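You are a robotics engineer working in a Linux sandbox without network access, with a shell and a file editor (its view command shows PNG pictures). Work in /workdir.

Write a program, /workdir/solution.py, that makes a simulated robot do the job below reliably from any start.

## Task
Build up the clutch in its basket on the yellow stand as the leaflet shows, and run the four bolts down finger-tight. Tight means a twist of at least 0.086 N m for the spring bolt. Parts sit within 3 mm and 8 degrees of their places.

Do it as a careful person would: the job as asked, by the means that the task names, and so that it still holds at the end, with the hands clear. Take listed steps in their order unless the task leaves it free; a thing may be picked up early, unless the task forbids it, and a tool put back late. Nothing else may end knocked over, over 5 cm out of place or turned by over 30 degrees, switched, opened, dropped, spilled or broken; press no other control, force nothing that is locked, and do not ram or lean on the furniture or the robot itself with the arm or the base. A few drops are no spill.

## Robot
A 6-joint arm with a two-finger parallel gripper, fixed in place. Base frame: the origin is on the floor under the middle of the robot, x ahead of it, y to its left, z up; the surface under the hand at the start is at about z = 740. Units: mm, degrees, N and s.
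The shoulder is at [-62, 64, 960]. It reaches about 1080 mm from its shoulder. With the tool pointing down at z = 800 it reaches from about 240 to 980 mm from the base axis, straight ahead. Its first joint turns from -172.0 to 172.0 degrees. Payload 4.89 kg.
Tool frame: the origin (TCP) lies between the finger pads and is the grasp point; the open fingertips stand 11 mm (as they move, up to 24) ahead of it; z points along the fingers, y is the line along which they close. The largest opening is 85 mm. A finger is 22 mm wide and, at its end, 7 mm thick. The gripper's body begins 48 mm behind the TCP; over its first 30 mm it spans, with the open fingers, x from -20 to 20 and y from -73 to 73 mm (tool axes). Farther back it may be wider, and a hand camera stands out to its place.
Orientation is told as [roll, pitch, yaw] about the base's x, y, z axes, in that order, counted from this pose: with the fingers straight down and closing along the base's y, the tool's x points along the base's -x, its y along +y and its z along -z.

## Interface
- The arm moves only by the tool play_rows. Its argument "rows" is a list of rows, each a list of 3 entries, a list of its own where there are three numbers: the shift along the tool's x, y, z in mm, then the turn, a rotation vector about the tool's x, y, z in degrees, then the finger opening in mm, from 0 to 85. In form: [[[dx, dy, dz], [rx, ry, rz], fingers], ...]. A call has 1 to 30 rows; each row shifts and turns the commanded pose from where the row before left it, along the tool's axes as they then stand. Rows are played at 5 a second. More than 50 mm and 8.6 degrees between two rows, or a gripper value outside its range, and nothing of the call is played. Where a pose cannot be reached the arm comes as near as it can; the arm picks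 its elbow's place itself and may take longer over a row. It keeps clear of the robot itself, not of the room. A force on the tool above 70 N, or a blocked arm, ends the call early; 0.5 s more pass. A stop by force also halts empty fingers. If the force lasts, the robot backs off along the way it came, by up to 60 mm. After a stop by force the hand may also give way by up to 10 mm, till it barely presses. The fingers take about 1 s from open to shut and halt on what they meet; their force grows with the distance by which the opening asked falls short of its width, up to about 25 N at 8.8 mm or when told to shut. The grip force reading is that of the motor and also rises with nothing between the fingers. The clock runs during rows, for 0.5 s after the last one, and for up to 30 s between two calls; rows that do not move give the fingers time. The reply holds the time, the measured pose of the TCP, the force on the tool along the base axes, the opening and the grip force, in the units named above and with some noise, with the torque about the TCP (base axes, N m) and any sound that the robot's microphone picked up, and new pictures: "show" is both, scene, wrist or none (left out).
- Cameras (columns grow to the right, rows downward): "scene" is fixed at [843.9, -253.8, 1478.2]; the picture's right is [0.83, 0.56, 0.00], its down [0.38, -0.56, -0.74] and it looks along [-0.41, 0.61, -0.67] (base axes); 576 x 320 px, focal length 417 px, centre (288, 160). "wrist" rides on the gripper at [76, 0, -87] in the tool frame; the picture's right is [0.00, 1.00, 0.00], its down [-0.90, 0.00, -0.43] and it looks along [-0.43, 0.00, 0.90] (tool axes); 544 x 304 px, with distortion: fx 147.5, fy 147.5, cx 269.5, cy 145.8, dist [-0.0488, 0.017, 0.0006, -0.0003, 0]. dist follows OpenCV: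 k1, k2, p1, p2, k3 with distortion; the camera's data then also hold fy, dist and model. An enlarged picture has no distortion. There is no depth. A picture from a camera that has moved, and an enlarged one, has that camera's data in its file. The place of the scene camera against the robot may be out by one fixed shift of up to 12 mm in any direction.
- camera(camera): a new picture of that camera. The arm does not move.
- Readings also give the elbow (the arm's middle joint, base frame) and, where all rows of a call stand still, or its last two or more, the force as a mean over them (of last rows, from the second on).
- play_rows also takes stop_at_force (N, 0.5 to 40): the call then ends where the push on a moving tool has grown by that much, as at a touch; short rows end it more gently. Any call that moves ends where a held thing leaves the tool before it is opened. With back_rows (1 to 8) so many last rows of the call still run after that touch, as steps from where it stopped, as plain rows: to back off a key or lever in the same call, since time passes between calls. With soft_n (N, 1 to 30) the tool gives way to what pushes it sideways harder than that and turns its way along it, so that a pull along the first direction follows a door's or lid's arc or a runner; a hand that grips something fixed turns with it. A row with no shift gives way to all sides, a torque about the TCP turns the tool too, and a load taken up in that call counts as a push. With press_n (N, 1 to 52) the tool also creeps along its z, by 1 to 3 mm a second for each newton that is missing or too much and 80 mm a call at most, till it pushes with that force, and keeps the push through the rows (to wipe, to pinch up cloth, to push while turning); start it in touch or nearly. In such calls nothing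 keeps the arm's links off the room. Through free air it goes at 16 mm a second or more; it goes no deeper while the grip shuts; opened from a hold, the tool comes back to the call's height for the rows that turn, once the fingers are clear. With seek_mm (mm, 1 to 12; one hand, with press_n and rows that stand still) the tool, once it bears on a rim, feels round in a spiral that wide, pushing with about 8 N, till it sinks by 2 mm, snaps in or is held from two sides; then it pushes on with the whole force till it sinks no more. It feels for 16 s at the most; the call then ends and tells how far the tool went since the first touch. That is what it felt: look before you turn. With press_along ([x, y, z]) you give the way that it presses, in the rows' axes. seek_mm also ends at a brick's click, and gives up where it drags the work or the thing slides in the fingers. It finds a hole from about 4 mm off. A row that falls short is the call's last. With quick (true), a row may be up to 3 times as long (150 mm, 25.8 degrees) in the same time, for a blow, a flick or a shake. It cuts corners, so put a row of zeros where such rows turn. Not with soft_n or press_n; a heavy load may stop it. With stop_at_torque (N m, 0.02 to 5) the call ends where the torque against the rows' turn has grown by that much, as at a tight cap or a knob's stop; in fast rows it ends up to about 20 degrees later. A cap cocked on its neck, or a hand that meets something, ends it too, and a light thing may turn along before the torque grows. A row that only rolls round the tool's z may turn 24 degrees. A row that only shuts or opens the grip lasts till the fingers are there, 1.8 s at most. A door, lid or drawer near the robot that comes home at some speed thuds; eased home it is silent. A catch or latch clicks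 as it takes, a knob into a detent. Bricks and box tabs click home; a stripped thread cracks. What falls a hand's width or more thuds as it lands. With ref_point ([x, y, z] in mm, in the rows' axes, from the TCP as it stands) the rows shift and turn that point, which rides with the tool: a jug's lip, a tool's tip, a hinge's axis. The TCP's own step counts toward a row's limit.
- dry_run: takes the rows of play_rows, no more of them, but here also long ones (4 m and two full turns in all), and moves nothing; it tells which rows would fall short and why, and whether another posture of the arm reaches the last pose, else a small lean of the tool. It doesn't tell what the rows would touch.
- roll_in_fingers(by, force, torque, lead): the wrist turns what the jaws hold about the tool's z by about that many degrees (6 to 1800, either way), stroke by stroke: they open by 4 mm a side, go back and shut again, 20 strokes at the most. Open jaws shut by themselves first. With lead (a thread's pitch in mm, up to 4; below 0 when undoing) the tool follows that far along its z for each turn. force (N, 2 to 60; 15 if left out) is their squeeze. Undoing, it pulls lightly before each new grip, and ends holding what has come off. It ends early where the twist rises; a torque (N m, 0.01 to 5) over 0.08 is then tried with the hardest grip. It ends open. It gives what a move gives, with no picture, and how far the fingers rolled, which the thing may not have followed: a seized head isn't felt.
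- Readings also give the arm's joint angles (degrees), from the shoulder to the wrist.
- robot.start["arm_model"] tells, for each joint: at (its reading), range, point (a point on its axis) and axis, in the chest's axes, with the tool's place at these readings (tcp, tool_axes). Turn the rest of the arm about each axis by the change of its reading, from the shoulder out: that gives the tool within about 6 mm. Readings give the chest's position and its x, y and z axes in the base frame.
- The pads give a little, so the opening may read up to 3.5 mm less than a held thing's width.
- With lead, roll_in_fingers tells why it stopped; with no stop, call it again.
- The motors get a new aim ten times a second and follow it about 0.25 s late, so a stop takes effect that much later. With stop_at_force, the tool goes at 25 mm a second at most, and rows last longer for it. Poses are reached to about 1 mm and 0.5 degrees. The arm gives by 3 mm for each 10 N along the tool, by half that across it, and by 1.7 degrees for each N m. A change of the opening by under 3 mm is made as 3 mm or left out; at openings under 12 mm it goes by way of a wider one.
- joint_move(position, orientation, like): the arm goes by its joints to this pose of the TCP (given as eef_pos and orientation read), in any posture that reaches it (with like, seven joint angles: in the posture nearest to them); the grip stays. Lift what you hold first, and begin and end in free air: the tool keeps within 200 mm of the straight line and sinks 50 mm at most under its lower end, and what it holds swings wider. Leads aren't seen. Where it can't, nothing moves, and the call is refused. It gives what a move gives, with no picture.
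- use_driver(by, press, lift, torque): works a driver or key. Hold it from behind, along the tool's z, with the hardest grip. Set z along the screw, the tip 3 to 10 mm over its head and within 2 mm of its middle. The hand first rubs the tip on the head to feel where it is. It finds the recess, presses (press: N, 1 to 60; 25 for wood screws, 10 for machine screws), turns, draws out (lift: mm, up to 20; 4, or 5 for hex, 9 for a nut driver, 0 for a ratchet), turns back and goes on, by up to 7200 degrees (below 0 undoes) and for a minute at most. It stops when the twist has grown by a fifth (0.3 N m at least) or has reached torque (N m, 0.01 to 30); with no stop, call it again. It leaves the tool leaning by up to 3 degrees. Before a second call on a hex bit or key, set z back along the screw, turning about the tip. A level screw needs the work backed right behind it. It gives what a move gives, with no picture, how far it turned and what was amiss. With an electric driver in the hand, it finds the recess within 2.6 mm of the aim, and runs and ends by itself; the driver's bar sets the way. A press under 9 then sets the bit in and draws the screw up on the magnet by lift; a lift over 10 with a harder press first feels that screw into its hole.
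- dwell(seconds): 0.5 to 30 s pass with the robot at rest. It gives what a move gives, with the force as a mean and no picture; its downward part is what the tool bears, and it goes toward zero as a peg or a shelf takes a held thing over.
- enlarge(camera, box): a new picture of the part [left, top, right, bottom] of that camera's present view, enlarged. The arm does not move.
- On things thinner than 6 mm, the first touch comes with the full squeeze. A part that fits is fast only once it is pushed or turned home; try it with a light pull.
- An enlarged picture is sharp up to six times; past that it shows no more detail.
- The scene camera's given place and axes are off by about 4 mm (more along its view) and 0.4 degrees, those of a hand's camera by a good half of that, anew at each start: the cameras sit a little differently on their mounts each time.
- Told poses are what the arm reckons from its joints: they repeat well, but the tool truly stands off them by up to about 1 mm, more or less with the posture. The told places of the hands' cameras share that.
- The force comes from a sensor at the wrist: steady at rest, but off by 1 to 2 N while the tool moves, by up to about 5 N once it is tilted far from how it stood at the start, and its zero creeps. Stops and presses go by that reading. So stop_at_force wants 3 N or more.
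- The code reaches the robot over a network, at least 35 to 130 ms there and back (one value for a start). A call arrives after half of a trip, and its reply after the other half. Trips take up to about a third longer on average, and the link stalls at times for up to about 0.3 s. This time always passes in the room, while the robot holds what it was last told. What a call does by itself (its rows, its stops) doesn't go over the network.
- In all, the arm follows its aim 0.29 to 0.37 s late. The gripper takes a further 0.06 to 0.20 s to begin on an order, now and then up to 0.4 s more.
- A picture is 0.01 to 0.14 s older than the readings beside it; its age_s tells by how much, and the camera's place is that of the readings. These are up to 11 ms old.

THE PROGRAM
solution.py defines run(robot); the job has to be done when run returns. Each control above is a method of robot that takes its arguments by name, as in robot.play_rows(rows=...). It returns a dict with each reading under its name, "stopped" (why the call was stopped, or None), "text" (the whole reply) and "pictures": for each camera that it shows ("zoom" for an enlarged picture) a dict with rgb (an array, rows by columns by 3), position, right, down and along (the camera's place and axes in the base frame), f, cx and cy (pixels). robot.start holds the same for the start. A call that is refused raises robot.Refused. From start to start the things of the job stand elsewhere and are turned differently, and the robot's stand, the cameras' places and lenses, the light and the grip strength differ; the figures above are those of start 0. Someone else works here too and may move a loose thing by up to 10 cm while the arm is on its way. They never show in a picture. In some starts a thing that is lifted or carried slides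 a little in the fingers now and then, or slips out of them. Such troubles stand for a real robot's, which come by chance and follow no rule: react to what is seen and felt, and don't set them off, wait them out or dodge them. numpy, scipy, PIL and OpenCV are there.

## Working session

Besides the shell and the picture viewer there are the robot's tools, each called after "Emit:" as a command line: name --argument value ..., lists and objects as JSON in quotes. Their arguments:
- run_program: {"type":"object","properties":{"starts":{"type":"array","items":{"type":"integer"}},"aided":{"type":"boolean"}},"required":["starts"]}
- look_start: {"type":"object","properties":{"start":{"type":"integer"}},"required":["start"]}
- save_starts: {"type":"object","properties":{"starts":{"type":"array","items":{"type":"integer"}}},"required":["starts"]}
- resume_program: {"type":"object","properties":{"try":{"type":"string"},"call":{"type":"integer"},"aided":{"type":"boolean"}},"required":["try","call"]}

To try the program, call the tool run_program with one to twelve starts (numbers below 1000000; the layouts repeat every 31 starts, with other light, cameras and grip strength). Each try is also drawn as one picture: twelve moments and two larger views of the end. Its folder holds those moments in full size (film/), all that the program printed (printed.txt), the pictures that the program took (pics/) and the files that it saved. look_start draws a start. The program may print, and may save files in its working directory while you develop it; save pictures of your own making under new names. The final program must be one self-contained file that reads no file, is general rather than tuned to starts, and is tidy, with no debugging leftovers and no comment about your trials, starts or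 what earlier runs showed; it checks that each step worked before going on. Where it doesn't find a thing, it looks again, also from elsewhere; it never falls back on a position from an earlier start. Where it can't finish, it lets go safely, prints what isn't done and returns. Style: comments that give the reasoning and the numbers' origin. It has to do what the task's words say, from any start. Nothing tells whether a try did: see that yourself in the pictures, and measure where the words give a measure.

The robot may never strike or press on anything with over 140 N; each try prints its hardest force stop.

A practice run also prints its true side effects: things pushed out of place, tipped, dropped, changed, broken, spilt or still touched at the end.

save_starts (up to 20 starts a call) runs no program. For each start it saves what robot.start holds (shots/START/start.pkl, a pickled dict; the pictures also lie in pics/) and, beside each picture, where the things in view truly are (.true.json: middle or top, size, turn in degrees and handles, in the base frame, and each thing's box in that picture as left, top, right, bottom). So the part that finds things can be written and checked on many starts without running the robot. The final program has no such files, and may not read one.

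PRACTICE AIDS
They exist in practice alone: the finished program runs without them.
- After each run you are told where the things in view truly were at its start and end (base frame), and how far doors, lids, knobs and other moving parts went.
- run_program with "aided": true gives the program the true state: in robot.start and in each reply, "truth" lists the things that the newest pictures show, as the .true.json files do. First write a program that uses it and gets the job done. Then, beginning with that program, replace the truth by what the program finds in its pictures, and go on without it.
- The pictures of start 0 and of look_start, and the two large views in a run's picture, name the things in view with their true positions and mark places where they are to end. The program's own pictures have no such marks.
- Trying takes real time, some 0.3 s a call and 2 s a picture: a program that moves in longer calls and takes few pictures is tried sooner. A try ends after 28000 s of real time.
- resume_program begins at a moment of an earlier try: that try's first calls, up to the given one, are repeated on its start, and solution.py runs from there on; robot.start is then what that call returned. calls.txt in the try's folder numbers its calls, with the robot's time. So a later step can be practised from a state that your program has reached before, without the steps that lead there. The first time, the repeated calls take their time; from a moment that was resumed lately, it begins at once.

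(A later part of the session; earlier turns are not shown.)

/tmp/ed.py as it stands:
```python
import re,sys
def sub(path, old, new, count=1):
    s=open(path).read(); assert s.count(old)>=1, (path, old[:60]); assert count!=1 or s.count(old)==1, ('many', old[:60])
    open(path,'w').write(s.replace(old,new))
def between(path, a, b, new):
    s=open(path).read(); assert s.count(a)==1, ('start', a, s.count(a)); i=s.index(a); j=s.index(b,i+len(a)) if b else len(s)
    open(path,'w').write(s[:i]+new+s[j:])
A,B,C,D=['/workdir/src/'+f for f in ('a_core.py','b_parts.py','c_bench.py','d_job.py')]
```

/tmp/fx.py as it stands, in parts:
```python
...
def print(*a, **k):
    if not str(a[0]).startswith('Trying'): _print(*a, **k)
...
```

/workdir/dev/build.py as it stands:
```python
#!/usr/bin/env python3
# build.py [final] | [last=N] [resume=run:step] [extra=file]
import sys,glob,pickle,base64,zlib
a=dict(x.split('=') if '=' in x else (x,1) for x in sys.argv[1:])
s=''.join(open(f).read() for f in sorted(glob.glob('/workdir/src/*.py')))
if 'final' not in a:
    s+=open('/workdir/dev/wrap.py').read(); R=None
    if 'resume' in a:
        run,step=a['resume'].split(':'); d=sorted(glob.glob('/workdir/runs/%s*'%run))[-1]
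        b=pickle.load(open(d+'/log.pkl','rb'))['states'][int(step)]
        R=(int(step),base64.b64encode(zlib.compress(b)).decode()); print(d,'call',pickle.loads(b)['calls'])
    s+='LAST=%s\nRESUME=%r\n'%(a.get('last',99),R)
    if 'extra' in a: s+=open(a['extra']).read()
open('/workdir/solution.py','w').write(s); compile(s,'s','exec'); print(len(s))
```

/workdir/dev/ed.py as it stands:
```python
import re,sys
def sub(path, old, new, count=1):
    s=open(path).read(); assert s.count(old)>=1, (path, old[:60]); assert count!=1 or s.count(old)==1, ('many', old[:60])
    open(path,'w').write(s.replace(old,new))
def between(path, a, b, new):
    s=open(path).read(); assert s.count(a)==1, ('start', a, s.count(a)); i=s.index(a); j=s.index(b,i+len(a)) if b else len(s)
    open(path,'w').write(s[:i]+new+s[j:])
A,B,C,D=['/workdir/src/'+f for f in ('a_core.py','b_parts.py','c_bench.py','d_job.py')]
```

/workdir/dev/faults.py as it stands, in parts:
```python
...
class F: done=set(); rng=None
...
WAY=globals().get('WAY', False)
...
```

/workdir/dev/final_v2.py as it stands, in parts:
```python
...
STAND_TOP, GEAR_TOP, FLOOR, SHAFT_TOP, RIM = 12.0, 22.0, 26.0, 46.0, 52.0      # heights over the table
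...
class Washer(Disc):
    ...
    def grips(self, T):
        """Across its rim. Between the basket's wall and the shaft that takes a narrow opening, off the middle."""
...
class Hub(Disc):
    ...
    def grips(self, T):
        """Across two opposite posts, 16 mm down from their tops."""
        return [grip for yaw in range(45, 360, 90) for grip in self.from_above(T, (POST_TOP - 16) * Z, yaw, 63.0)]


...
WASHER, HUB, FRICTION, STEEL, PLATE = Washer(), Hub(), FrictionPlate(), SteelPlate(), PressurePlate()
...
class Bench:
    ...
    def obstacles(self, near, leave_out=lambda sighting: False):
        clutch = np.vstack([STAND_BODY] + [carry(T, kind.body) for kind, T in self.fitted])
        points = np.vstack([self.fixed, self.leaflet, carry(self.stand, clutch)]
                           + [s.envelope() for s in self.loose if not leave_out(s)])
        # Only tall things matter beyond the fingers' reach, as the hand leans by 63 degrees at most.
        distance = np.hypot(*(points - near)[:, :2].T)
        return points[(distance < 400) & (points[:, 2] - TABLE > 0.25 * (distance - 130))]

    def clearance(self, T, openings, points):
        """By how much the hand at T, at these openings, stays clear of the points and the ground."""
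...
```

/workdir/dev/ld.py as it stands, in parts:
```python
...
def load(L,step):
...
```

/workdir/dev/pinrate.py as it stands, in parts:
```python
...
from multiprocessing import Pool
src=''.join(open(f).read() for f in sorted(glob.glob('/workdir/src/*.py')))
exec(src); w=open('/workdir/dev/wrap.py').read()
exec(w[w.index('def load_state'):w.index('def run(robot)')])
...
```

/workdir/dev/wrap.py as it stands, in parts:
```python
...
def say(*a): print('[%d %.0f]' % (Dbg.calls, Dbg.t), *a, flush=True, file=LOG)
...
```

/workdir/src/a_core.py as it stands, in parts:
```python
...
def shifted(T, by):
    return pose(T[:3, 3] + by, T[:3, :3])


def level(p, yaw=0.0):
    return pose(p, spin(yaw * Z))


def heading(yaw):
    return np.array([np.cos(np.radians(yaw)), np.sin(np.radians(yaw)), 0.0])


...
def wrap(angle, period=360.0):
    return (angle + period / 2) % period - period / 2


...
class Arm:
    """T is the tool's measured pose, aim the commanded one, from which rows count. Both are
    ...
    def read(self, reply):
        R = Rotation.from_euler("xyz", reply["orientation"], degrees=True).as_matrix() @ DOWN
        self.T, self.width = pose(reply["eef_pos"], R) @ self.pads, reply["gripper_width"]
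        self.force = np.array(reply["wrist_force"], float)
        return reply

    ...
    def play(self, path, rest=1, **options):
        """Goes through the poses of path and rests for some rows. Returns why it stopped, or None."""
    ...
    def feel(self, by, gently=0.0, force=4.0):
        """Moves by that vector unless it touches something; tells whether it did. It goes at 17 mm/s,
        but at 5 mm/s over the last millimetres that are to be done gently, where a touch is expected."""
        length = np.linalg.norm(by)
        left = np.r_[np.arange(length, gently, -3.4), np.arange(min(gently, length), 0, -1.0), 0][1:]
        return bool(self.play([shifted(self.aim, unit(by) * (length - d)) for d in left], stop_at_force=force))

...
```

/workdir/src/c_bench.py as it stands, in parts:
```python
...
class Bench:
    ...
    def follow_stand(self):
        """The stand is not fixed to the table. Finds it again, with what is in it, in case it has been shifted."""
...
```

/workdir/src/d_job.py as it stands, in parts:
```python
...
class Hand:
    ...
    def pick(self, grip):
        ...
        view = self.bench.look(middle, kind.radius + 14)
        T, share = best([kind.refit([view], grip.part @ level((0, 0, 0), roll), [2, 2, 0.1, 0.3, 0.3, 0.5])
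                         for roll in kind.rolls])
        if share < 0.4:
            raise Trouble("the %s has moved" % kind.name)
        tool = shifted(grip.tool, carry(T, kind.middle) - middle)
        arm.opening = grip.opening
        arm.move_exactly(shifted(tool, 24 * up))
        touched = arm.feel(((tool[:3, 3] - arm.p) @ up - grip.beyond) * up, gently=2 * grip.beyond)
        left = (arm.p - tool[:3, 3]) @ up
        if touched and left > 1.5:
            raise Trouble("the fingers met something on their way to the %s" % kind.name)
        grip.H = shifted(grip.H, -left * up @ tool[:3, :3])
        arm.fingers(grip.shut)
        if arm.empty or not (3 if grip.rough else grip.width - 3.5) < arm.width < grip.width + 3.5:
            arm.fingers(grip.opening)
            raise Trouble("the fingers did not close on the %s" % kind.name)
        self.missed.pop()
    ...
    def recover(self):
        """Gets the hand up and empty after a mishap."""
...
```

```bash
cd /workdir && cat > dev/x_after.py <<'E'

_ls=load_state
def load_state(blob, robot):
    job=_ls(blob, robot); job.arm.read(robot.start); job.arm.aim=job.arm.T; job.arm.opening=0.0
    job.bench.loose=[]; job.hand.recover(); job.bench.astray=True
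    job.bench.follow_stand()
    return job
E
python3 dev/build.py resume=037_start139:19 extra=dev/x_after.py
```

```text
/workdir/runs/037_start139 call 572
702547
```

Emit:
resume_program --try "037_start139" --call 589 --aided true

```text
start 139: the program ran to its end; ended at 1951 s after 89 calls; force stops 0; side effects: none; picture: runs/040_start139/film.png
truly, at the start (base frame, mm): clutch basket middle [379.0, 412.0, 766.0], turned 2.0 degrees; thrust washer middle [94.0, 385.0, 758.0], turned 3.0 degrees; clutch hub middle [200.0, 304.0, 772.0], turned -111.0 degrees; friction plate middle [23.0, 306.0, 758.0], turned 3.0 degrees; steel plate middle [707.0, 315.0, 758.0], turned 0.0 degrees; friction plate middle [15.0, 456.0, 758.0], turned 3.0 degrees; steel plate middle [707.0, 465.0, 758.0], turned 0.0 degrees; friction plate middle [165.0, 464.0, 758.0], turned 3.0 degrees; pressure plate middle [557.0, 465.0, 760.0], turned 0.0 degrees; lifter pin middle [786.0, 444.0, 751.0], turned -105.0 degrees; clutch spring middle [613.0, 384.0, 761.0], turned -32.0 degrees; clutch spring middle [503.0, 250.0, 761.0], turned -173.0 degrees; clutch spring middle [493.0, 294.0, 761.0], turned 57.0 degrees; clutch spring middle [556.0, 283.0, 761.0], turned -49.0 degrees; spring bolt middle [605.0, 315.0, 764.0], turned 0.0 degrees; spring bolt middle [749.0, 237.0, 751.0], turned -90.0 degrees
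truly, at the end (base frame, mm): clutch basket middle [379.0, 412.0, 766.0], turned 2.0 degrees; friction plate middle [379.0, 412.0, 783.0], turned -87.0 degrees; pressure plate middle [379.0, 411.0, 796.0], turned 3.0 degrees; lifter pin middle [379.0, 412.0, 806.0], turned 60.0 degrees; clutch spring middle [398.0, 395.0, 805.0], turned -86.0 degrees; clutch spring middle [360.0, 429.0, 805.0], turned 135.0 degrees; clutch spring middle [397.0, 431.0, 805.0], turned 80.0 degrees; clutch spring middle [362.0, 392.0, 805.0], turned -87.0 degrees; spring bolt middle [397.0, 431.0, 816.0], turned 83.0 degrees; spring bolt middle [361.0, 430.0, 815.0], turned 99.0 degrees; spring bolt middle [362.0, 393.0, 816.0], turned 51.0 degrees; spring bolt middle [399.0, 394.0, 816.0], turned 122.0 degrees; leaflet middle [337.0, 675.0, 873.0], turned 4.0 degrees; parts board middle [632.0, 390.0, 752.0], turned 0.0 degrees; parts board middle [94.0, 385.0, 750.0], turned 3.0 degrees
```

```bash
cd /workdir && cut -c1-200 runs/040_start139/log.txt
```

```text
[579 1798]  FOLLOWED stand [380.2 410.2 739.8] y2.3 t0.0
[579 1798] == STEP 19 fit the lifter pin cpu 3
[585 1806]  searched clutch lifter pin None TRUE [249.0, 565.0, 747.0] y84.0 t70 z[735.0, 759.0]
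[597 1824] survey lift(255,556 0.48) leaflet
[603 1833]  locate lifter pin [256. 556.] -> [240.6 564.1 743.2] y2.4 t69.6 mid [250.9 563.4 747.1] 0.83 TRUE [249.0, 565.0, 747.0] y84.0 t70 z[735.0, 759.0]
[603 1833]  grip yaw 90 lean -0 w24.0 seat False merit 0.4 H [-5.7 11.  22.7] askew 70
[610 1852]  picked w23.7
[613 1861]    feel True went 2.4 of 9.0 [-1.   1.  -0.2]
[615 1864]  set down [183.1 370.6 756.4] lean 0
[621 1873]  locate lifter pin [183. 371.] -> [175.4 377.7 752.3] y-0.2 t69.3 mid [184.6 373.1 756.2] 0.79 TRUE [184.0, 375.0, 756.0] y53.0 t69 z[742.0, 770.0]
[621 1873]  grip yaw -27 lean -30 w16.0 seat False merit 2.1 H [10.5  0.  33.5] askew 39
[629 1890]  picked w16.1
[632 1899]    feel True went 2.4 of 9.0 [-0.8  1.8  0.6]
[634 1903]  set down [182. 371. 761.] lean 39
[640 1912]  locate lifter pin [182. 371.] -> [182.4 370.9 749.8] y12.7 t0.3 mid [182.3 370.9 760.8] 0.92 TRUE [181.0, 372.0, 760.0] y95.0 t0 z[749.0, 771.0]
[640 1912]  grip yaw 45 lean -0 w16.0 seat True merit 1.4 H [ 0.  -0.  40.2] askew 0
[648 1928]  picked w16.1
[650 1932]   in hand moved [-0.38 -0.48  0.28] [0.6 0.  0.8] share 0.95 at [381.1 409.6 841.9] TRUE [380.0, 411.0, 841.0] y53.0 t1 z[830.0, 853.0]
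[650 1932]   aim off [-0.53 -0.33 -0.  ] share 1.00
[654 1940]  inserted left 0.2
[660 1949]  confirmed lifter pin [380.2 409.9 795.6] y6.5 t0.2 1.00 off [-0.9 -0.2  0.7] TRUE [379.0, 412.0, 806.0] y60.0 t0 z[795.0, 817.0]
[661 1951] END
```

```bash
cd /workdir && sed -n 205,262p src/a_core.py; cat > solution.py <<'E'
def run(robot):
    def show(tag, r): print(tag, r["stopped"], r["eef_pos"], r["wrist_force"], r.get("mean force"), r["gripper_width"], r.get("stops so far"))
    show("start", robot.start)
    w = robot.start["gripper_width"]
    show("up", robot.play_rows(rows=[[[0, 0, -1.0], [0, 0, 0], w]]))
    show("shut", robot.play_rows(rows=[[[0, 0, 0], [0, 0, 0], 34.5]]))
    show("lift", robot.play_rows(rows=[[[0, 0, -6], [0, 0, 0], 34.5]] * 4))
E
```

```text
                or min(apart(centre, self.shoulder), apart(T[:3, 3], self.shoulder)) < 238):
            return points, outward
        return points, -outward if span > UPPER_ARM + FOREARM - 6 else None

    def reaches(self, T):
        return self.wrist(T)[1] is None

    def within_reach(self, T):
        """T, moved on the level as far as the arm needs."""
        for _ in range(200):
            way = self.wrist(T)[1]
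            if way is None:
                break
            T = shifted(T, 3 * way)
        return T

    def move(self, *goals, step=35.0):
        """Moves through free air, skirting what the arm can't reach, and comes to rest."""
        path = []
        for start, goal in zip((self.aim,) + goals, goals):
            for T in map(self.within_reach, self.leg(start, goal, step)):
                last = path[-1] if path else self.aim
                count = int(np.linalg.norm(T[:3, 3] - last[:3, 3]) / 45) + 1
                path += [shifted(T, (last - T)[:3, 3] * i / count) for i in reversed(range(count))]
        why = self.play(path, rest=2)
        if why:
            raise Trouble("a move was cut short: " + why)

    def rise(self, by, step=7.0):
        self.move(shifted(self.aim, by * Z), step=step)

    def move_exactly(self, goal):
        """The joints' play leaves about 0.4 mm, at times 1 mm. They ignore very small steps,
        so a correction goes by way of a point 3 mm higher."""
        self.move(goal, step=8)
        for _ in range(2):
            if apart(goal[:3, 3], self.p) > 0.45:
                aim = shifted(self.aim, (goal[:3, 3] - self.p) * [0.7, 0.7, 0])
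                self.play([shifted(aim, 3 * Z), aim])

    def feel(self, by, gently=0.0, force=4.0):
        """Moves by that vector unless it touches something; tells whether it did. It goes at 17 mm/s,
        but at 5 mm/s over the last millimetres that are to be done gently, where a touch is expected."""
        length = np.linalg.norm(by)
        left = np.r_[np.arange(length, gently, -3.4), np.arange(min(gently, length), 0, -1.0), 0][1:]
        return bool(self.play([shifted(self.aim, unit(by) * (length - d)) for d in left], stop_at_force=force))

    def seek(self, width):
        """Presses down lightly and feels round in a spiral that wide, till what is held sinks in."""
        self.play([], rest=2, press_n=8, seek_mm=width, press_along=(-self.T[2, :3]).tolist())
        self.aim = self.T

    def fingers(self, opening):
        self.opening = float(np.clip(opening, 0, 85))
        self.play([])
        return self.width
```

Emit:
resume_program --try "036_start139" --call 83 --aided true

```text
start 139: the program ran to its end; ended at 159 s after 3 calls; force stops 0; side effects: cl washer is still touched; picture: runs/041_start139/film.png
truly, at the start (base frame, mm): clutch basket middle [379.0, 412.0, 766.0], turned 2.0 degrees; thrust washer middle [94.0, 385.0, 758.0], turned 3.0 degrees; clutch hub middle [200.0, 304.0, 772.0], turned -111.0 degrees; friction plate middle [23.0, 306.0, 758.0], turned 3.0 degrees; steel plate middle [707.0, 315.0, 758.0], turned 0.0 degrees; friction plate middle [15.0, 456.0, 758.0], turned 3.0 degrees; steel plate middle [707.0, 465.0, 758.0], turned 0.0 degrees; friction plate middle [165.0, 464.0, 758.0], turned 3.0 degrees; pressure plate middle [557.0, 465.0, 760.0], turned 0.0 degrees; lifter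 pin middle [786.0, 444.0, 751.0], turned -105.0 degrees; clutch spring middle [613.0, 384.0, 761.0], turned -32.0 degrees; clutch spring middle [503.0, 250.0, 761.0], turned -173.0 degrees; clutch spring middle [493.0, 294.0, 761.0], turned 57.0 degrees; clutch spring middle [556.0, 283.0, 761.0], turned -49.0 degrees; spring bolt middle [605.0, 315.0, 764.0], turned 0.0 degrees; spring bolt middle [749.0, 237.0, 751.0], turned -90.0 degrees
truly, at the end (base frame, mm): clutch basket middle [379.0, 412.0, 766.0], turned 2.0 degrees; thrust washer middle [376.0, 444.0, 791.0], turned -99.0 degrees; clutch hub middle [200.0, 304.0, 772.0], turned -111.0 degrees; friction plate middle [23.0, 306.0, 758.0], turned 3.0 degrees; steel plate middle [707.0, 315.0, 758.0], turned 0.0 degrees; friction plate middle [15.0, 456.0, 758.0], turned 3.0 degrees; steel plate middle [707.0, 465.0, 758.0], turned 0.0 degrees; friction plate middle [165.0, 464.0, 758.0], turned 3.0 degrees; pressure plate middle [557.0, 465.0, 760.0], turned 0.0 degrees; lifter pin middle [786.0, 444.0, 751.0], turned -105.0 degrees; clutch spring middle [613.0, 384.0, 761.0], turned -32.0 degrees; clutch spring middle [503.0, 250.0, 761.0], turned -173.0 degrees; clutch spring middle [493.0, 294.0, 761.0], turned 57.0 degrees; clutch spring middle [556.0, 283.0, 761.0], turned -49.0 degrees; spring bolt middle [605.0, 315.0, 764.0], turned 0.0 degrees; spring bolt middle [749.0, 237.0, 751.0], turned -90.0 degrees
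start None [377.0, 435.1, 788.1] [-0.2, -0.9, 2.8] None 43.2 None
up None [376.9, 435.2, 788.2] [-0.4, 0.7, 0.6] None 43.2 None
shut None [377.1, 435.4, 789.0] [-0.4, 0.4, 2.8] [0.01, 0.46, 1.76] 37.3 None
lift None [376.8, 435.1, 812.7] [-0.5, 0.6, 0.1] None 37.3 None
```

```bash
cd /workdir && ls dev/*.py | tr '\n' ' '; grep -l injected dev/*.py | while read f; do echo "--- $f"; cat $f | cut -c1-200; done | head -90; sed -n 130,175p src/a_core.py
```

```text
dev/build.py dev/cases.py dev/e1.py dev/e2.py dev/e3.py dev/e4.py dev/e5.py dev/ed.py dev/ev_disc.py dev/faults.py dev/final_v1.py dev/final_v2.py dev/geo.py dev/ld.py dev/leans.py dev/lib0.py dev/m1.py dev/m2.py dev/m3.py dev/m4.py dev/m5.py dev/m6.py dev/mid.py dev/mont.py dev/off139.py dev/pinrate.py dev/sheet.py dev/t_small.py dev/t_spot.py dev/wrap.py dev/x1.py dev/x2.py dev/x_after.py --- dev/faults.py
# ---- fault injection (development only)
FAULTS=globals().get('FAULTS', {})
class F: done=set(); rng=None
def plan():
    if F.rng is None: F.rng=np.random.default_rng(Dbg.seed+SALT)
    i=Dbg.step
    if i in F.done or (i+Dbg.seed+SALT) % EVERY or i not in STEPS: return False
    F.done.add(i); return True
def drop(hand):
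    arm=hand.arm; arm.fingers(arm.width+14); arm.fingers(0)
    raise Trouble('the part slipped out of the fingers (injected)')
_aim=Hand.aim
def aim(self, goals, height, mark, window):
    T=_aim(self, goals, height, mark, window)
    if not plan(): return T
    kind=self.held.kind; r=F.rng; mode=r.choice(['drop','drop','aside','yaw'] if isinstance(kind, Ring) else ['aside'])
    say('FAULT', kind.name, mode)
    if mode=='yaw':
        e=r.choice([-1,1])*r.uniform(3,14); d=r.normal(0,0.8,3)*[1,1,0]; say('  by', round(e,1), d)
        return shifted(T, d)@level((0,0,0), e)
    if mode=='aside':
        d=heading(r.uniform(0,360))*r.uniform(6,60); say('  by', d)
        self.arm.move(shifted(self.arm.aim, d+6*Z))
    drop(self)
Hand.aim=aim
_attempt=Job.attempt
def attempt(self, step):
    t=_attempt(self, step)
    if t and Dbg.step > 10:
        say('GAVE UP', t); print('GAVE UP', Dbg.step, t); _attempt(self, self.hand.recover); self.bench.astray=self.bolt_in_post=False
        return None
    return t
Job.attempt=attempt
_print=print
def print(*a, **k):
    if not str(a[0]).startswith('Trying'): _print(*a, **k)
WAY=globals().get('WAY', False)
if WAY:
    Hand.aim=_aim
    _haul=Bench.haul
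    def haul(self, goal, grip):
        if not plan(): return _haul(self, goal, grip)
        arm=self.arm; play=arm.play
        def cut(path, rest=1, **k):
            del arm.play
            n=int(F.rng.uniform(0, 0.85)*len(path)); play(path[:n], rest=0) if n else None
            say('FAULT way', grip.kind.name, n, 'of', len(path), arm.p.round())
            was=arm.opening; arm.opening=min(85, arm.width+14)
            try: play(path[n:n+2], rest=1)
            except Trouble: pass
            arm.fingers(was)
            raise Trouble('the part slipped out of the fingers (injected)')
        arm.play=cut
        return _haul(self, goal, grip)
    Bench.haul=haul
SHIFT=globals().get('SHIFT', ())
_fetch=Job.fetch
def fetch(self, kind, seat):
    r=_fetch(self, kind, seat)
    if r and Dbg.step in SHIFT and ('s',Dbg.step) not in F.done:
        F.done.add(('s',Dbg.step)); g=np.random.default_rng(Dbg.seed+Dbg.step); d=heading(g.uniform(0,360))*g.uniform(4,25); y=g.uniform(-6,6)
        self.bench.stand=shifted(self.bench.stand,d)@level((0,0,0),y); say('FAULT stand', d.round(), round(y,1))
    return r
Job.fetch=fetch
    def read(self, reply):
        R = Rotation.from_euler("xyz", reply["orientation"], degrees=True).as_matrix() @ DOWN
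        self.T, self.width = pose(reply["eef_pos"], R) @ self.pads, reply["gripper_width"]
        self.force = np.array(reply["wrist_force"], float)
        return reply

    @property
    def p(self):
        return self.T[:3, 3].copy()

    @property
    def empty(self):
        """Whether the fingers have come to the opening asked for."""
        return self.width < self.opening + 1.5

    def play(self, path, rest=1, **options):
        """Goes through the poses of path and rests for some rows. Returns why it stopped, or None."""
        path = list(path) + [path[-1] if path else self.aim] * rest
        for i in range(0, len(path), 30):
            poses = [self.aim] + path[i:i + 30]
            steps = [self.pads @ inverse(a) @ b @ inverse(self.pads) for a, b in zip(poses, poses[1:])]
            reply = self.read(self.robot.play_rows(
                rows=[[s[:3, 3].tolist(), spin_of(s[:3, :3]).tolist(), float(self.opening)] for s in steps],
                **options))
            short = any(name.startswith("out of reach") for name in reply)
            self.aim = self.T if short or reply["stopped"] else poses[-1]
            if "left the tool" in (reply["stopped"] or ""):
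                raise Trouble("the part slipped out of the fingers")
            if reply["stopped"]:
                return reply["stopped"]
            if short:
                raise Trouble("a pose was out of reach")
        return None

    def leg(self, a, b, step):
        """Poses from a (left out) to b, eased at both ends. The turn about the vertical
        goes the way round that the last joint's range of +-175 degrees allows."""
        def parts(T):
            lean = swing(-Z, T[:3, 2])
            azimuth = self.azimuth(T[:3, 3])
            yaw = azimuth + wrap(bearing(-(lean.T @ T[:3, 0])) - azimuth)
            return spin_of(lean), yaw
        (lean_a, yaw_a), (lean_b, yaw_b) = parts(a), parts(b)
        shift = b[:3, 3] - a[:3, 3]
        turn = np.hypot(np.linalg.norm(lean_b - lean_a), yaw_b - yaw_a)
        count = max(1, int(np.ceil(max(np.linalg.norm(shift) / step, turn / 7.6))))
```

```bash
cd /workdir && python3 - <<'E'
exec(open('/workdir/dev/ed.py').read())
sub(D,'''        touched = arm.feel(((tool[:3, 3] - arm.p) @ up - grip.beyond) * up, gently=2 * grip.beyond)
''','''        idle = arm.force
        touched = arm.feel(((tool[:3, 3] - arm.p) @ up - grip.beyond) * up, gently=2 * grip.beyond)
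        pressing = (arm.force - idle) @ up
        if grip.beyond and pressing > 1.5:      # the tips advance as they shut, so ease off; the arm gives 0.3 mm/N
            arm.play([shifted(arm.aim, 0.3 * pressing * up)])
''')
E
cat > dev/x_drop.py <<'E'

SALT=5; EVERY=1; STEPS=(2,); WAY=False
E
cat dev/faults.py >> dev/x_drop.py
cat >> dev/x_drop.py <<'E'
_plan=plan
def plan():
    F.n=getattr(F,'n',0)
    if F.n<3: F.done.discard(2)
    r=_plan(); F.n+=r; return r
_fing=Arm.fingers
def fingers(self,o):
    f0=self.force; r=_fing(self,o)
    if 30<o<36: say('   shut', f0, '->', self.force, r)
    return r
Arm.fingers=fingers
E
python3 dev/build.py last=3 extra=dev/x_drop.py
```

```text
119932
```

Emit:
run_program --starts '[139,100,101,102,103,104]' --aided true

```text
start 139: the program ran to its end; ended at 393 s after 191 calls; force stops 0; side effects: none; picture: runs/042_start139/film.png
truly, at the start (base frame, mm): clutch basket middle [379.0, 412.0, 766.0], turned 2.0 degrees; thrust washer middle [94.0, 385.0, 758.0], turned 3.0 degrees; clutch hub middle [200.0, 304.0, 772.0], turned -111.0 degrees; friction plate middle [23.0, 306.0, 758.0], turned 3.0 degrees; steel plate middle [707.0, 315.0, 758.0], turned 0.0 degrees; friction plate middle [15.0, 456.0, 758.0], turned 3.0 degrees; steel plate middle [707.0, 465.0, 758.0], turned 0.0 degrees; friction plate middle [165.0, 464.0, 758.0], turned 3.0 degrees; pressure plate middle [557.0, 465.0, 760.0], turned 0.0 degrees; lifter pin middle [786.0, 444.0, 751.0], turned -105.0 degrees; clutch spring middle [613.0, 384.0, 761.0], turned -32.0 degrees; clutch spring middle [503.0, 250.0, 761.0], turned -173.0 degrees; clutch spring middle [493.0, 294.0, 761.0], turned 57.0 degrees;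 clutch spring middle [556.0, 283.0, 761.0], turned -49.0 degrees; spring bolt middle [605.0, 315.0, 764.0], turned 0.0 degrees; spring bolt middle [749.0, 237.0, 751.0], turned -90.0 degrees
truly, at the end (base frame, mm): clutch basket middle [379.0, 412.0, 766.0], turned 2.0 degrees; thrust washer middle [344.0, 411.0, 767.0], turned -115.0 degrees; clutch hub middle [200.0, 304.0, 772.0], turned -111.0 degrees; friction plate middle [23.0, 306.0, 758.0], turned 3.0 degrees; steel plate middle [707.0, 315.0, 758.0], turned 0.0 degrees; friction plate middle [15.0, 456.0, 758.0], turned 3.0 degrees; steel plate middle [707.0, 465.0, 758.0], turned 0.0 degrees; friction plate middle [165.0, 464.0, 758.0], turned 3.0 degrees; pressure plate middle [557.0, 465.0, 760.0], turned 0.0 degrees; lifter pin middle [786.0, 444.0, 751.0], turned -105.0 degrees; clutch spring middle [613.0, 384.0, 761.0], turned -32.0 degrees; clutch spring middle [503.0, 250.0, 761.0], turned -173.0 degrees; clutch spring middle [493.0, 294.0, 761.0], turned 57.0 degrees; clutch spring middle [556.0, 283.0, 761.0], turned -49.0 degrees; spring bolt middle [605.0, 315.0, 764.0], turned 0.0 degrees; spring bolt middle [749.0, 237.0, 751.0], turned -90.0 degrees
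Stopped: no thrust washer is where one was seen. Not done: fit the thrust washer.

start 100: the program ran to its end; ended at 462 s after 189 calls; force stops 0; side effects: none; picture: runs/042_start100/film.png
truly, at the start (base frame, mm): clutch basket middle [363.0, 444.0, 766.0], turned -96.0 degrees; thrust washer middle [106.0, 426.0, 758.0], turned -4.0 degrees; clutch hub middle [177.0, 297.0, 772.0], turned -155.0 degrees; friction plate middle [27.0, 355.0, 758.0], turned -4.0 degrees; steel plate middle [707.0, 365.0, 758.0], turned 0.0 degrees; friction plate middle [36.0, 505.0, 758.0], turned -4.0 degrees; steel plate middle [707.0, 515.0, 758.0], turned 0.0 degrees; friction plate middle [186.0, 496.0, 758.0], turned -4.0 degrees; pressure plate middle [587.0, 500.0, 760.0], turned 86.0 degrees; lifter pin middle [781.0, 385.0, 760.0], turned -166.0 degrees; clutch spring middle [794.0, 724.0, 752.0], turned -112.0 degrees; clutch spring middle [463.0, 481.0, 748.0], turned 100.0 degrees; clutch spring middle [522.0, 280.0, 752.0], turned 154.0 degrees; clutch spring middle [616.0, 331.0, 761.0], turned 81.0 degrees; spring bolt middle [604.0, 378.0, 759.0], turned -148.0 degrees; spring bolt middle [808.0, 364.0, 750.0], turned -2.0 degrees
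truly, at the end (base frame, mm): clutch basket middle [363.0, 444.0, 766.0], turned -96.0 degrees; thrust washer middle [392.0, 423.0, 767.0], turned -22.0 degrees; clutch hub middle [177.0, 297.0, 772.0], turned -155.0 degrees; friction plate middle [27.0, 355.0, 758.0], turned -4.0 degrees; steel plate middle [707.0, 365.0, 758.0], turned 0.0 degrees; friction plate middle [36.0, 505.0, 758.0], turned -4.0 degrees; steel plate middle [707.0, 515.0, 758.0], turned 0.0 degrees; friction plate middle [186.0, 496.0, 758.0], turned -4.0 degrees; pressure plate middle [587.0, 500.0, 760.0], turned 86.0 degrees; lifter pin middle [781.0, 385.0, 760.0], turned -166.0 degrees; clutch spring middle [794.0, 724.0, 752.0], turned -112.0 degrees; clutch spring middle [463.0, 481.0, 748.0], turned 100.0 degrees; clutch spring middle [522.0, 280.0, 752.0], turned 154.0 degrees; clutch spring middle [616.0, 331.0, 761.0], turned 81.0 degrees; spring bolt middle [604.0, 378.0, 759.0], turned -148.0 degrees; spring bolt middle [808.0, 364.0, 750.0], turned -2.0 degrees
Stopped: no thrust washer is where one was seen. Not done: fit the thrust washer.

start 101: the program ran to its end; ended at 460 s after 188 calls; force stops 0; side effects: none; picture: runs/042_start101/film.png
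truly, at the start (base frame, mm): clutch basket middle [46.0, 633.0, 766.0], turned 46.0 degrees; thrust washer middle [-123.0, 417.0, 758.0], turned 37.0 degrees; clutch hub middle [21.0, 409.0, 772.0], turned -43.0 degrees; friction plate middle [-138.0, 312.0, 758.0], turned 37.0 degrees; steel plate middle [356.0, 789.0, 758.0], turned 35.0 degrees; friction plate middle [-228.0, 432.0, 758.0], turned 37.0 degrees; steel plate middle [269.0, 911.0, 758.0], turned 35.0 degrees; friction plate middle [-108.0, 522.0, 758.0], turned 37.0 degrees; pressure plate middle [171.0, 832.0, 760.0], turned 38.0 degrees; lifter pin middle [254.0, 693.0, 756.0], turned -56.0 degrees; clutch spring middle [429.0, 850.0, 748.0], turned -56.0 degrees; clutch spring middle [150.0, 564.0, 752.0], turned 80.0 degrees; clutch spring middle [133.0, 522.0, 752.0], turned 107.0 degrees; clutch spring middle [329.0, 696.0, 761.0], turned 68.0 degrees; spring bolt middle [259.0, 752.0, 759.0], turned 180.0 degrees; spring bolt middle [321.0, 636.0, 750.0], turned 170.0 degrees
truly, at the end (base frame, mm): clutch basket middle [46.0, 633.0, 766.0], turned 46.0 degrees; thrust washer middle [14.0, 623.0, 767.0], turned 28.0 degrees; clutch hub middle [21.0, 409.0, 772.0], turned -43.0 degrees; friction plate middle [-138.0, 312.0, 758.0], turned 37.0 degrees; steel plate middle [356.0, 789.0, 758.0], turned 35.0 degrees; friction plate middle [-228.0, 432.0, 758.0], turned 37.0 degrees; steel plate middle [269.0, 911.0, 758.0], turned 35.0 degrees; friction plate middle [-108.0, 522.0, 758.0], turned 37.0 degrees; pressure plate middle [171.0, 832.0, 760.0], turned 38.0 degrees; lifter pin middle [254.0, 693.0, 756.0], turned -56.0 degrees; clutch spring middle [429.0, 850.0, 748.0],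 turned -56.0 degrees; clutch spring middle [329.0, 696.0, 761.0], turned 68.0 degrees; spring bolt middle [259.0, 752.0, 759.0], turned 180.0 degrees; spring bolt middle [321.0, 636.0, 750.0], turned 170.0 degrees; spring bolt middle [395.0, 679.0, 748.0], turned 100.0 degrees; parts board middle [251.0, 807.0, 752.0], turned 35.0 degrees
Stopped: no thrust washer is where one was seen. Not done: fit the thrust washer.

start 102: the program ran to its end; ended at 188 s after 100 calls; force stops 1, the hardest at 70 N; side effects: none; picture: runs/042_start102/film.png
truly, at the start (base frame, mm): clutch basket middle [425.0, 386.0, 766.0], turned -1.0 degrees; thrust washer middle [163.0, 320.0, 758.0], turned 2.0 degrees; clutch hub middle [268.0, 206.0, 772.0], turned 120.0 degrees; friction plate middle [91.0, 243.0, 758.0], turned 2.0 degrees; steel plate middle [767.0, 240.0, 758.0], turned 1.0 degrees; friction plate middle [86.0, 392.0, 758.0], turned 2.0 degrees; steel plate middle [765.0, 390.0, 758.0], turned 1.0 degrees; friction plate middle [236.0, 397.0, 758.0], turned 2.0 degrees; pressure plate middle [615.0, 388.0, 760.0], turned 1.0 degrees; lifter pin middle [627.0, 215.0, 756.0], turned 35.0 degrees; clutch spring middle [856.0, 255.0, 748.0], turned -76.0 degrees; clutch spring middle [472.0, 276.0, 752.0], turned 166.0 degrees; clutch spring middle [392.0, 223.0, 752.0], turned 157.0 degrees; clutch spring middle [859.0, 445.0, 748.0], turned -87.0 degrees; spring bolt middle [642.0, 296.0, 759.0], turned -43.0 degrees; spring bolt middle [804.0, 489.0, 748.0], turned 126.0 degrees
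truly, at the end (base frame, mm): clutch basket middle [425.0, 386.0, 766.0], turned -1.0 degrees; thrust washer middle [425.0, 388.0, 767.0], turned -2.0 degrees; clutch hub middle [268.0, 206.0, 772.0], turned 120.0 degrees; friction plate middle [91.0, 243.0, 758.0], turned 2.0 degrees; steel plate middle [767.0, 240.0, 758.0], turned 1.0 degrees; friction plate middle [86.0, 392.0, 758.0], turned 2.0 degrees; steel plate middle [765.0, 390.0, 758.0], turned 1.0 degrees; friction plate middle [236.0, 397.0, 758.0], turned 2.0 degrees; pressure plate middle [615.0, 388.0, 760.0], turned 1.0 degrees; lifter pin middle [627.0, 215.0, 756.0], turned 35.0 degrees; clutch spring middle [856.0, 255.0, 748.0], turned -76.0 degrees; clutch spring middle [472.0, 276.0, 752.0], turned 166.0 degrees; clutch spring middle [392.0, 223.0, 752.0], turned 157.0 degrees; clutch spring middle [859.0, 445.0, 748.0], turned -87.0 degrees; spring bolt middle [642.0, 296.0, 759.0], turned -43.0 degrees; spring bolt middle [804.0, 489.0, 748.0], turned 126.0 degrees

start 103: the program ran to its end; ended at 491 s after 240 calls; force stops 1, the hardest at 70 N; side effects: none; picture: runs/042_start103/film.png
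truly, at the start (base frame, mm): clutch basket middle [356.0, 536.0, 766.0], turned -5.0 degrees; clutch hub middle [242.0, 345.0, 771.0], turned -157.0 degrees; friction plate middle [3.0, 404.0, 758.0], turned 0.0 degrees; steel plate middle [707.0, 415.0, 758.0], turned 0.0 degrees; friction plate middle [3.0, 554.0, 758.0], turned 0.0 degrees; steel plate middle [707.0, 565.0, 758.0], turned 0.0 degrees; friction plate middle [153.0, 555.0, 758.0], turned 0.0 degrees; pressure plate middle [557.0, 565.0, 760.0], turned 0.0 degrees; lifter pin middle [774.0, 491.0, 760.0], turned 161.0 degrees; clutch spring middle [570.0, 318.0, 748.0], turned 80.0 degrees; clutch spring middle [467.0, 468.0, 752.0], turned 84.0 degrees; clutch spring middle [473.0, 336.0, 752.0], turned -114.0 degrees; clutch spring middle [802.0, 436.0, 748.0], turned -91.0 degrees; spring bolt middle [605.0, 415.0, 764.0], turned 0.0 degrees; spring bolt middle [609.0, 480.0, 759.0], turned -170.0 degrees; spring bolt middle [390.0, 367.0, 750.0], turned 165.0 degrees
truly, at the end (base frame, mm): clutch basket middle [356.0, 536.0, 766.0], turned -5.0 degrees; thrust washer middle [356.0, 536.0, 767.0], turned 16.0 degrees; clutch hub middle [242.0, 345.0, 771.0], turned -157.0 degrees; friction plate middle [3.0, 404.0, 758.0], turned 0.0 degrees; steel plate middle [707.0, 415.0, 758.0], turned 0.0 degrees; friction plate middle [3.0, 554.0, 758.0], turned 0.0 degrees; steel plate middle [707.0, 565.0, 758.0], turned 0.0 degrees; friction plate middle [153.0, 555.0, 758.0], turned 0.0 degrees; pressure plate middle [557.0, 565.0, 760.0], turned 0.0 degrees; lifter pin middle [774.0, 491.0, 760.0], turned 161.0 degrees; clutch spring middle [570.0, 318.0, 748.0], turned 80.0 degrees;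 clutch spring middle [467.0, 468.0, 752.0], turned 84.0 degrees; clutch spring middle [473.0, 336.0, 752.0], turned -114.0 degrees; clutch spring middle [802.0, 436.0, 748.0], turned -91.0 degrees; spring bolt middle [605.0, 415.0, 764.0], turned 0.0 degrees; spring bolt middle [609.0, 480.0, 759.0], turned -170.0 degrees

start 104: the program ran to its end; ended at 549 s after 223 calls; force stops 0; side effects: none; picture: runs/042_start104/film.png
truly, at the start (base frame, mm): clutch basket middle [415.0, 464.0, 766.0], turned 6.0 degrees; thrust washer middle [150.0, 437.0, 758.0], turned 2.0 degrees; clutch hub middle [233.0, 311.0, 772.0], turned 25.0 degrees; friction plate middle [78.0, 359.0, 758.0], turned 2.0 degrees; steel plate middle [761.0, 375.0, 758.0], turned 1.0 degrees; friction plate middle [72.0, 509.0, 758.0], turned 2.0 degrees; steel plate middle [758.0, 525.0, 758.0], turned 1.0 degrees; friction plate middle [222.0, 515.0, 758.0], turned 2.0 degrees; pressure plate middle [622.0, 516.0, 760.0], turned 89.0 degrees; lifter pin middle [839.0, 420.0, 751.0], turned 26.0 degrees; clutch spring middle [734.0, 277.0, 748.0], turned -154.0 degrees; clutch spring middle [442.0, 612.0, 752.0], turned -13.0 degrees; clutch spring middle [512.0, 514.0, 748.0], turned -176.0 degrees; clutch spring middle [611.0, 283.0, 752.0], turned -60.0 degrees; spring bolt middle [633.0, 365.0, 759.0], turned -29.0 degrees; spring bolt middle [686.0, 366.0, 759.0], turned -63.0 degrees
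truly, at the end (base frame, mm): clutch basket middle [415.0, 464.0, 766.0], turned 6.0 degrees; thrust washer middle [381.0, 466.0, 767.0], turned 11.0 degrees; clutch hub middle [233.0, 311.0, 772.0], turned 25.0 degrees; friction plate middle [78.0, 359.0, 758.0], turned 2.0 degrees; steel plate middle [761.0, 375.0, 758.0], turned 1.0 degrees; friction plate middle [72.0, 509.0, 758.0], turned 2.0 degrees; steel plate middle [758.0, 525.0, 758.0], turned 1.0 degrees; friction plate middle [222.0, 515.0, 758.0], turned 2.0 degrees; pressure plate middle [622.0, 516.0, 760.0], turned 89.0 degrees; lifter pin middle [839.0, 420.0, 751.0], turned 26.0 degrees; clutch spring middle [734.0, 277.0, 748.0], turned -154.0 degrees; clutch spring middle [442.0, 612.0, 752.0], turned -13.0 degrees; clutch spring middle [512.0, 514.0, 748.0], turned -176.0 degrees; clutch spring middle [611.0, 283.0, 752.0], turned -60.0 degrees; spring bolt middle [633.0, 365.0, 759.0], turned -29.0 degrees; spring bolt middle [686.0, 366.0, 759.0], turned -63.0 degrees
Stopped: no thrust washer is where one was seen. Not done: fit the thrust washer.
```

```bash
cd /workdir && for r in runs/042_*; do echo == $r; grep -E "STOP|TROUBLE|shut|picked|confirmed|feel True| cal " $r/log.txt | cut -c1-130; done
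```

```text
== runs/042_start100
[17 35]    feel True went 12.1 of 20.0 [0.7 0.4 0.9]
[19 38] cal [364.  443.  739.7] y-6.3 t0.0 [0.45 0.99 0.51 0.13 0.03 0.18] pads -0.54
[45 90]  picked w37.5
[50 99] TROUBLE the part slipped out of the fingers (injected) | last best ('[364.  442.7 809.4] y-51.1 t0.9', np.float64(0.93))
[65 122] TROUBLE there is no room to grip the thrust washer | last best ('[392.1 422.4 766.2] y0.2 t1.3', np.float64(0.87))
[83 152] TROUBLE there is no room to grip the thrust washer | last best ('[392.2 422.3 765.9] y0.0 t0.7', np.float64(0.82))
[109 198] TROUBLE no thrust washer is where one was seen | last best ('[174.4 298.  760.8] y0.0 t1.9', np.float64(0.4))
[130 267] TROUBLE no thrust washer is where one was seen | last best ('[587.  499.1 770.3] y0.1 t5.4', np.float64(0.37))
[160 347] TROUBLE no thrust washer is where one was seen | last best ('[697.7 319.6 755.4] y0.1 t34.5', np.float64(0.29))
[186 426] TROUBLE no thrust washer is where one was seen | last best ('[105.2 425.5 747.9] y0.2 t21.0', np.float64(0.46))
== runs/042_start101
[17 37]    feel True went 12.4 of 20.0 [0.  0.6 0.2]
[19 40] cal [ 46.  634.9 739.9] y46.5 t0.0 [-1.34  0.13  0.23 -0.32 -0.08  0.18] pads 1.54
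[45 92]  picked w37.7
[50 102] TROUBLE the part slipped out of the fingers (injected) | last best ('[ 48.3 634.9 809.1] y2.0 t1.1', np.float64(0.92))
[65 124] TROUBLE there is no room to grip the thrust washer | last best ('[ 14.2 624.4 766.2] y-0.0 t0.4', np.float64(0.87))
[83 155] TROUBLE there is no room to grip the thrust washer | last best ('[ 14.  624.4 766.3] y0.0 t0.6', np.float64(0.83))
[109 204] TROUBLE no thrust washer is where one was seen | last best ('[-124.2  420.5  748.5] y0.1 t15.6', np.float64(0.41))
[129 264] TROUBLE no thrust washer is where one was seen | last best ('[170.9 833.6 767.8] y-0.1 t6.0', np.float64(0.37))
[159 347] TROUBLE no thrust washer is where one was seen | last best ('[ 24.2 411.  754.5] y-0.0 t19.6', np.float64(0.37))
[185 424] TROUBLE no thrust washer is where one was seen | last best ('[325.3 639.7 746.1] y1.1 t29.3', np.float64(0.26))
== runs/042_start102
[17 36]    feel True went 13.1 of 20.0 [-0.1 -0.1  0.5]
[19 38] cal [424.  386.1 739.4] y-0.5 t0.0 [-0.73 -0.97  1.27  0.33  0.28 -0.35] pads -0.29
[44 91]  picked w37.9
[49 101] TROUBLE the part slipped out of the fingers (injected) | last best ('[422.8 385.4 808.5] y-45.3 t0.7', np.float64(0.89))
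[70 138] STOPPED stopped in row 1: the force on the tool passed its limit at  [440.8, 406.0, 788.3] of 1 since pick 47.0
[70 138] STOPS 1, the hardest at 70 N stopped in row 1: the force on the tool passed its limit at 70 N (the readings are from afte
[70 138]    shut [ 0.3 -0.6  2.8] -> [-0.1  0.3  0.1] 37.9
[71 140]  picked w37.9
[76 148] TROUBLE the part slipped out of the fingers (injected) | last best ('[422.8 386.5 809.2] y-45.3 t0.5', np.float64(0.85))
[99 185]  confirmed thrust washer [423.9 387.5 766.3] y-0.7 t0.6 0.92 off [-0.1  1.4  0.9] TRUE [425.0, 388.0, 767.0] y-2.0 t0 z[7
== runs/042_start103
[17 35]    feel True went 12.6 of 20.0 [-0.2 -0.7  0.1]
[19 38] cal [355.8 534.7 739.8] y-4.5 t0.0 [-0.74 -0.71  2.54  0.01  0.21 -0.02] pads -0.34
[44 86]  picked w37.6
[49 94] TROUBLE the part slipped out of the fingers (injected) | last best ('[356.5 533.9 809.7] y-49.6 t0.5', np.float64(0.94))
[70 184]  picked w38.1
[73 193]    feel True went 3.0 of 9.0 [ 0.4 -0.3  0. ]
[99 239]    feel True went 27.4 of 27.2 [ 0.7 -0.9  0.7]
[100 240]    shut [ 0.7 -0.9  0.7] -> [ 0.9 -1.7 10.2] 32.8
[101 242] TROUBLE the fingers did not close on the thrust washer | last best ('[148.7 423.4 749.3] y-30.0 t0.1', np.float64(0.87))
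[130 294]    shut [ 0.6 -0.2  0.2] -> [ 0.1 -1.6  5.4] 37.6
[131 296]  picked w37.6
[136 304] TROUBLE the part slipped out of the fingers (injected) | last best ('[355.8 533.9 809.3] y-49.6 t0.2', np.float64(0.93))
[157 339]    shut [ 0.7 -0.5  2.8] -> [-0.3 -1.4  5.8] 35.2
[158 341] TROUBLE the fingers did not close on the thrust washer | last best ('[383.2 531.1 766.2] y-98.3 t0.1', np.float64(0.83))
[178 379] STOPPED stopped in row 1: the held thing left the tool; the commande [376.3, 532.3, 790.6] of 1 since pick 83.1
[178 379] TROUBLE the part slipped out of the fingers | last best ('[383.3 531.2 766.3] y78.7 t0.1', np.float64(0.86))
[202 421]    shut [-0.1 -0.3  0.3] -> [ 0.9 -0.2  2.2] 38.1
[203 423]  picked w37.6
[208 432] TROUBLE the part slipped out of the fingers (injected) | last best ('[355.2 533.7 809.5] y-49.6 t0.2', np.float64(0.9))
[227 466]    feel True went 24.4 of 25.6 [-0.3 -1.2  0.5]
[228 468] STOPPED stopped in row 1: the force on the tool passed its limit at  [337.5, 519.9, 788.9] of 1 since pick 44.4
[228 468] STOPS 1, the hardest at 70 N stopped in row 1: the force on the tool passed its limit at 70 N (the readings are from aft
[228 468]    shut [-0.3 -1.2  0.5] -> [ 0.3 -0.7  0.7] 38.1
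[229 470]  picked w38.1
[239 489]  confirmed thrust washer [355.4 534.8 766.3] y-5.0 t0.3 0.93 off [-0.3  0.   0.5] TRUE [356.0, 536.0, 767.0] y16.0 t180 
== runs/042_start104
[17 36]    feel True went 12.6 of 20.0 [0.1 0.6 0.4]
[19 39] cal [415.3 463.  740.2] y6.1 t0.0 [ 0.59 -0.58  1.56 -0.01  0.07  0.04] pads -0.77
[44 91]  picked w37.1
[49 101] TROUBLE the part slipped out of the fingers (injected) | last best ('[415.  463.3 811.1] y-39.0 t0.2', np.float64(0.91))
[71 166]    shut [0.6 0.8 0.8] -> [-1.2  3.8 13.7] 36.0
[72 168] STOPPED stopped in row 5: the held thing left the tool; the commande [388.2, 556.0, 784.8] of 8 since pick 76.4
[72 168] TROUBLE the part slipped out of the fingers | last best ('[389.6 548.6 747.3] y0.0 t21.7', np.float64(0.88))
[97 239]    shut [1.6 0.2 2.3] -> [1.8 1.4 2.5] 37.6
[98 242]  picked w37.6
[103 250] TROUBLE the part slipped out of the fingers (injected) | last best ('[414.4 463.8 811.1] y-42.6 t0.4', np.float64(0.92))
[126 346]  picked w37.6
[129 355]    feel True went 3.1 of 9.0 [ 0.3 -0.2  0.6]
[155 403]    shut [0.4 0.  0.4] -> [-0.9  0.2  5.5] 37.6
[156 406]  picked w37.6
[161 415] TROUBLE the part slipped out of the fingers (injected) | last best ('[413.6 461.9 809.7] y-38.6 t0.4', np.float64(0.92))
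[176 437] TROUBLE there is no room to grip the thrust washer | last best ('[381.1 464.8 766.7] y-2.2 t0.9', np.float64(0.82))
[194 468] TROUBLE there is no room to grip the thrust washer | last best ('[381.2 465.  766.5] y-0.3 t0.9', np.float64(0.85))
[220 513] TROUBLE no thrust washer is where one was seen | last best ('[147.8 436.9 747. ] y0.5 t19.9', np.float64(0.38))
== runs/042_start139
[17 35]    feel True went 12.7 of 20.0 [-0.2 -0.2  2.1]
[19 38] cal [380.2 410.3 739.8] y2.2 t0.0 [-1.98 -2.49  3.72 -0.09 -0.13  0.09] pads -0.81
[45 90]  picked w37.3
[50 99] TROUBLE the part slipped out of the fingers (injected) | last best ('[379.7 409.3 809.8] y-43.0 t0.5', np.float64(0.9))
[72 136]    shut [0.7 0.6 0.8] -> [0.3 0.1 2.8] 37.3
[73 138]  picked w37.3
[78 147] TROUBLE the part slipped out of the fingers (injected) | last best ('[379.5 408.8 809.8] y-42.9 t0.6', np.float64(0.9))
[102 188]    feel True went 25.5 of 27.1 [-0.3  0.6  0.1]
[103 190]    shut [-0.3  0.6  0.1] -> [-0.6  0.4  2.8] 37.5
[104 192]  picked w37.5
[109 201] TROUBLE the part slipped out of the fingers (injected) | last best ('[380.1 409.2 809.1] y-42.6 t0.7', np.float64(0.9))
[124 224] TROUBLE there is no room to grip the thrust washer | last best ('[344.4 409.1 766.2] y-0.5 t0.3', np.float64(0.79))
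[138 247] TROUBLE there is no room to grip the thrust washer | last best ('[344.4 409.  766. ] y-0.0 t0.8', np.float64(0.81))
[168 298] TROUBLE no thrust washer is where one was seen | last best ('[ 94.5 385.8 748.4] y0.3 t20.4', np.float64(0.42))
[188 358] TROUBLE no thrust washer is where one was seen | last best ('[556.8 462.5 771.1] y0.1 t7.3', np.float64(0.33))
```

```bash
cd /workdir && cp dev/final_v2.py solution.py && cp dev/src_bak7/d_job.py src/d_job.py && diff -rq src dev/src_bak7; grep -n "def hand_boxes" -B3 -A22 src/a_core.py; cat > dev/offw.py <<'E'
import pickle,sys,glob
src=''.join(open(f).read() for f in sorted(glob.glob('/workdir/src/*.py')))
exec(src); w=open('/workdir/dev/wrap.py').read()
exec(w[w.index('def load_state'):w.index('def run(robot)')])
class Dbg: calls=0
np.set_printoptions(suppress=True,precision=2,linewidth=200)
L=pickle.load(open('/workdir/runs/042_start100/log.pkl','rb'))
job=load_state(L['states'][2],None); b=job.bench
for r in (28,30,32,33,34,35,36):
    row=[]
    for az in range(0,360,40):
        T=level(b.stand[:3,3]+r*heading(az)+FLOOR*Z,0)
        pts=b.obstacles(T[:3,3])
        res=[(b.clearance(g.tool,(g.width,g.opening),pts),g) for g in WASHER.grips(T) if g.beyond]
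        c,g=max(res,key=lambda t:t[0]); row.append('%.1f'%c)
    print(r,row,flush=True)
E
timeout 500 python3 dev/offw.py
```

```text
Files src/c_bench.py and dev/src_bak7/c_bench.py differ
365-                         borderMode=cv2.BORDER_REPLICATE)
366-
367-
368:def hand_boxes(opening):
369-    """Pads, finger backs, links and body as boxes (low, high) in the tool frame."""
370-    gap, tip = opening / 2, tip_reach(opening)
371-    boxes = [([-38, -38, -100], [38, 38, -48])]
372-    for side in (1, -1):
373-        for half, inner, outer, rear, front in ((11, gap, gap + 7, tip - 38, tip),
374-                                                (8, gap + 7, gap + 12, tip - 38, tip - 10),
375-                                                (8, gap + 7, gap + 18, tip - 38, tip - 16),
376-                                                (20, min(gap, 10), gap + 22, -60, tip - 38),
377-                                                (14, gap + 22, max(gap + 31, 62), -70, tip - 50)):
378-            y = sorted((side * inner, side * outer))
379-            boxes.append(([-half, y[0], rear], [half, y[1], front]))
380-    return np.array(boxes, float)
381-
382-
383-def corners_of(low, high):
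384-    return np.where([[i & 1, i & 2, i & 4] for i in range(8)], high, low)
385-
386-
387-class Eyes:
388-    def __init__(self, arm):
389-        self.arm = arm
390-        self.mount, self.white = np.zeros(6), np.ones(3)
28 ['0.6', '0.6', '0.6', '0.6', '0.6', '0.6', '0.6', '0.6', '0.6']
30 ['0.6', '0.6', '0.3', '0.6', '0.6', '0.3', '0.6', '0.6', '0.3']
32 ['0.6', '-0.7', '-0.4', '0.6', '-0.7', '-0.4', '0.6', '-0.7', '-0.4']
33 ['0.6', '-0.8', '-1.0', '0.6', '-0.8', '-1.0', '0.6', '-0.8', '-1.0']
34 ['-0.3', '-1.0', '-1.1', '-0.3', '-1.1', '-1.3', '-0.3', '-1.0', '-1.1']
35 ['-0.9', '-1.3', '-1.1', '-0.9', '-1.3', '-1.1', '-0.9', '-1.3', '-1.1']
36 ['-0.9', '-1.1', '-1.0', '-0.9', '-1.1', '-1.0', '-0.9', '-1.1', '-1.0']
```

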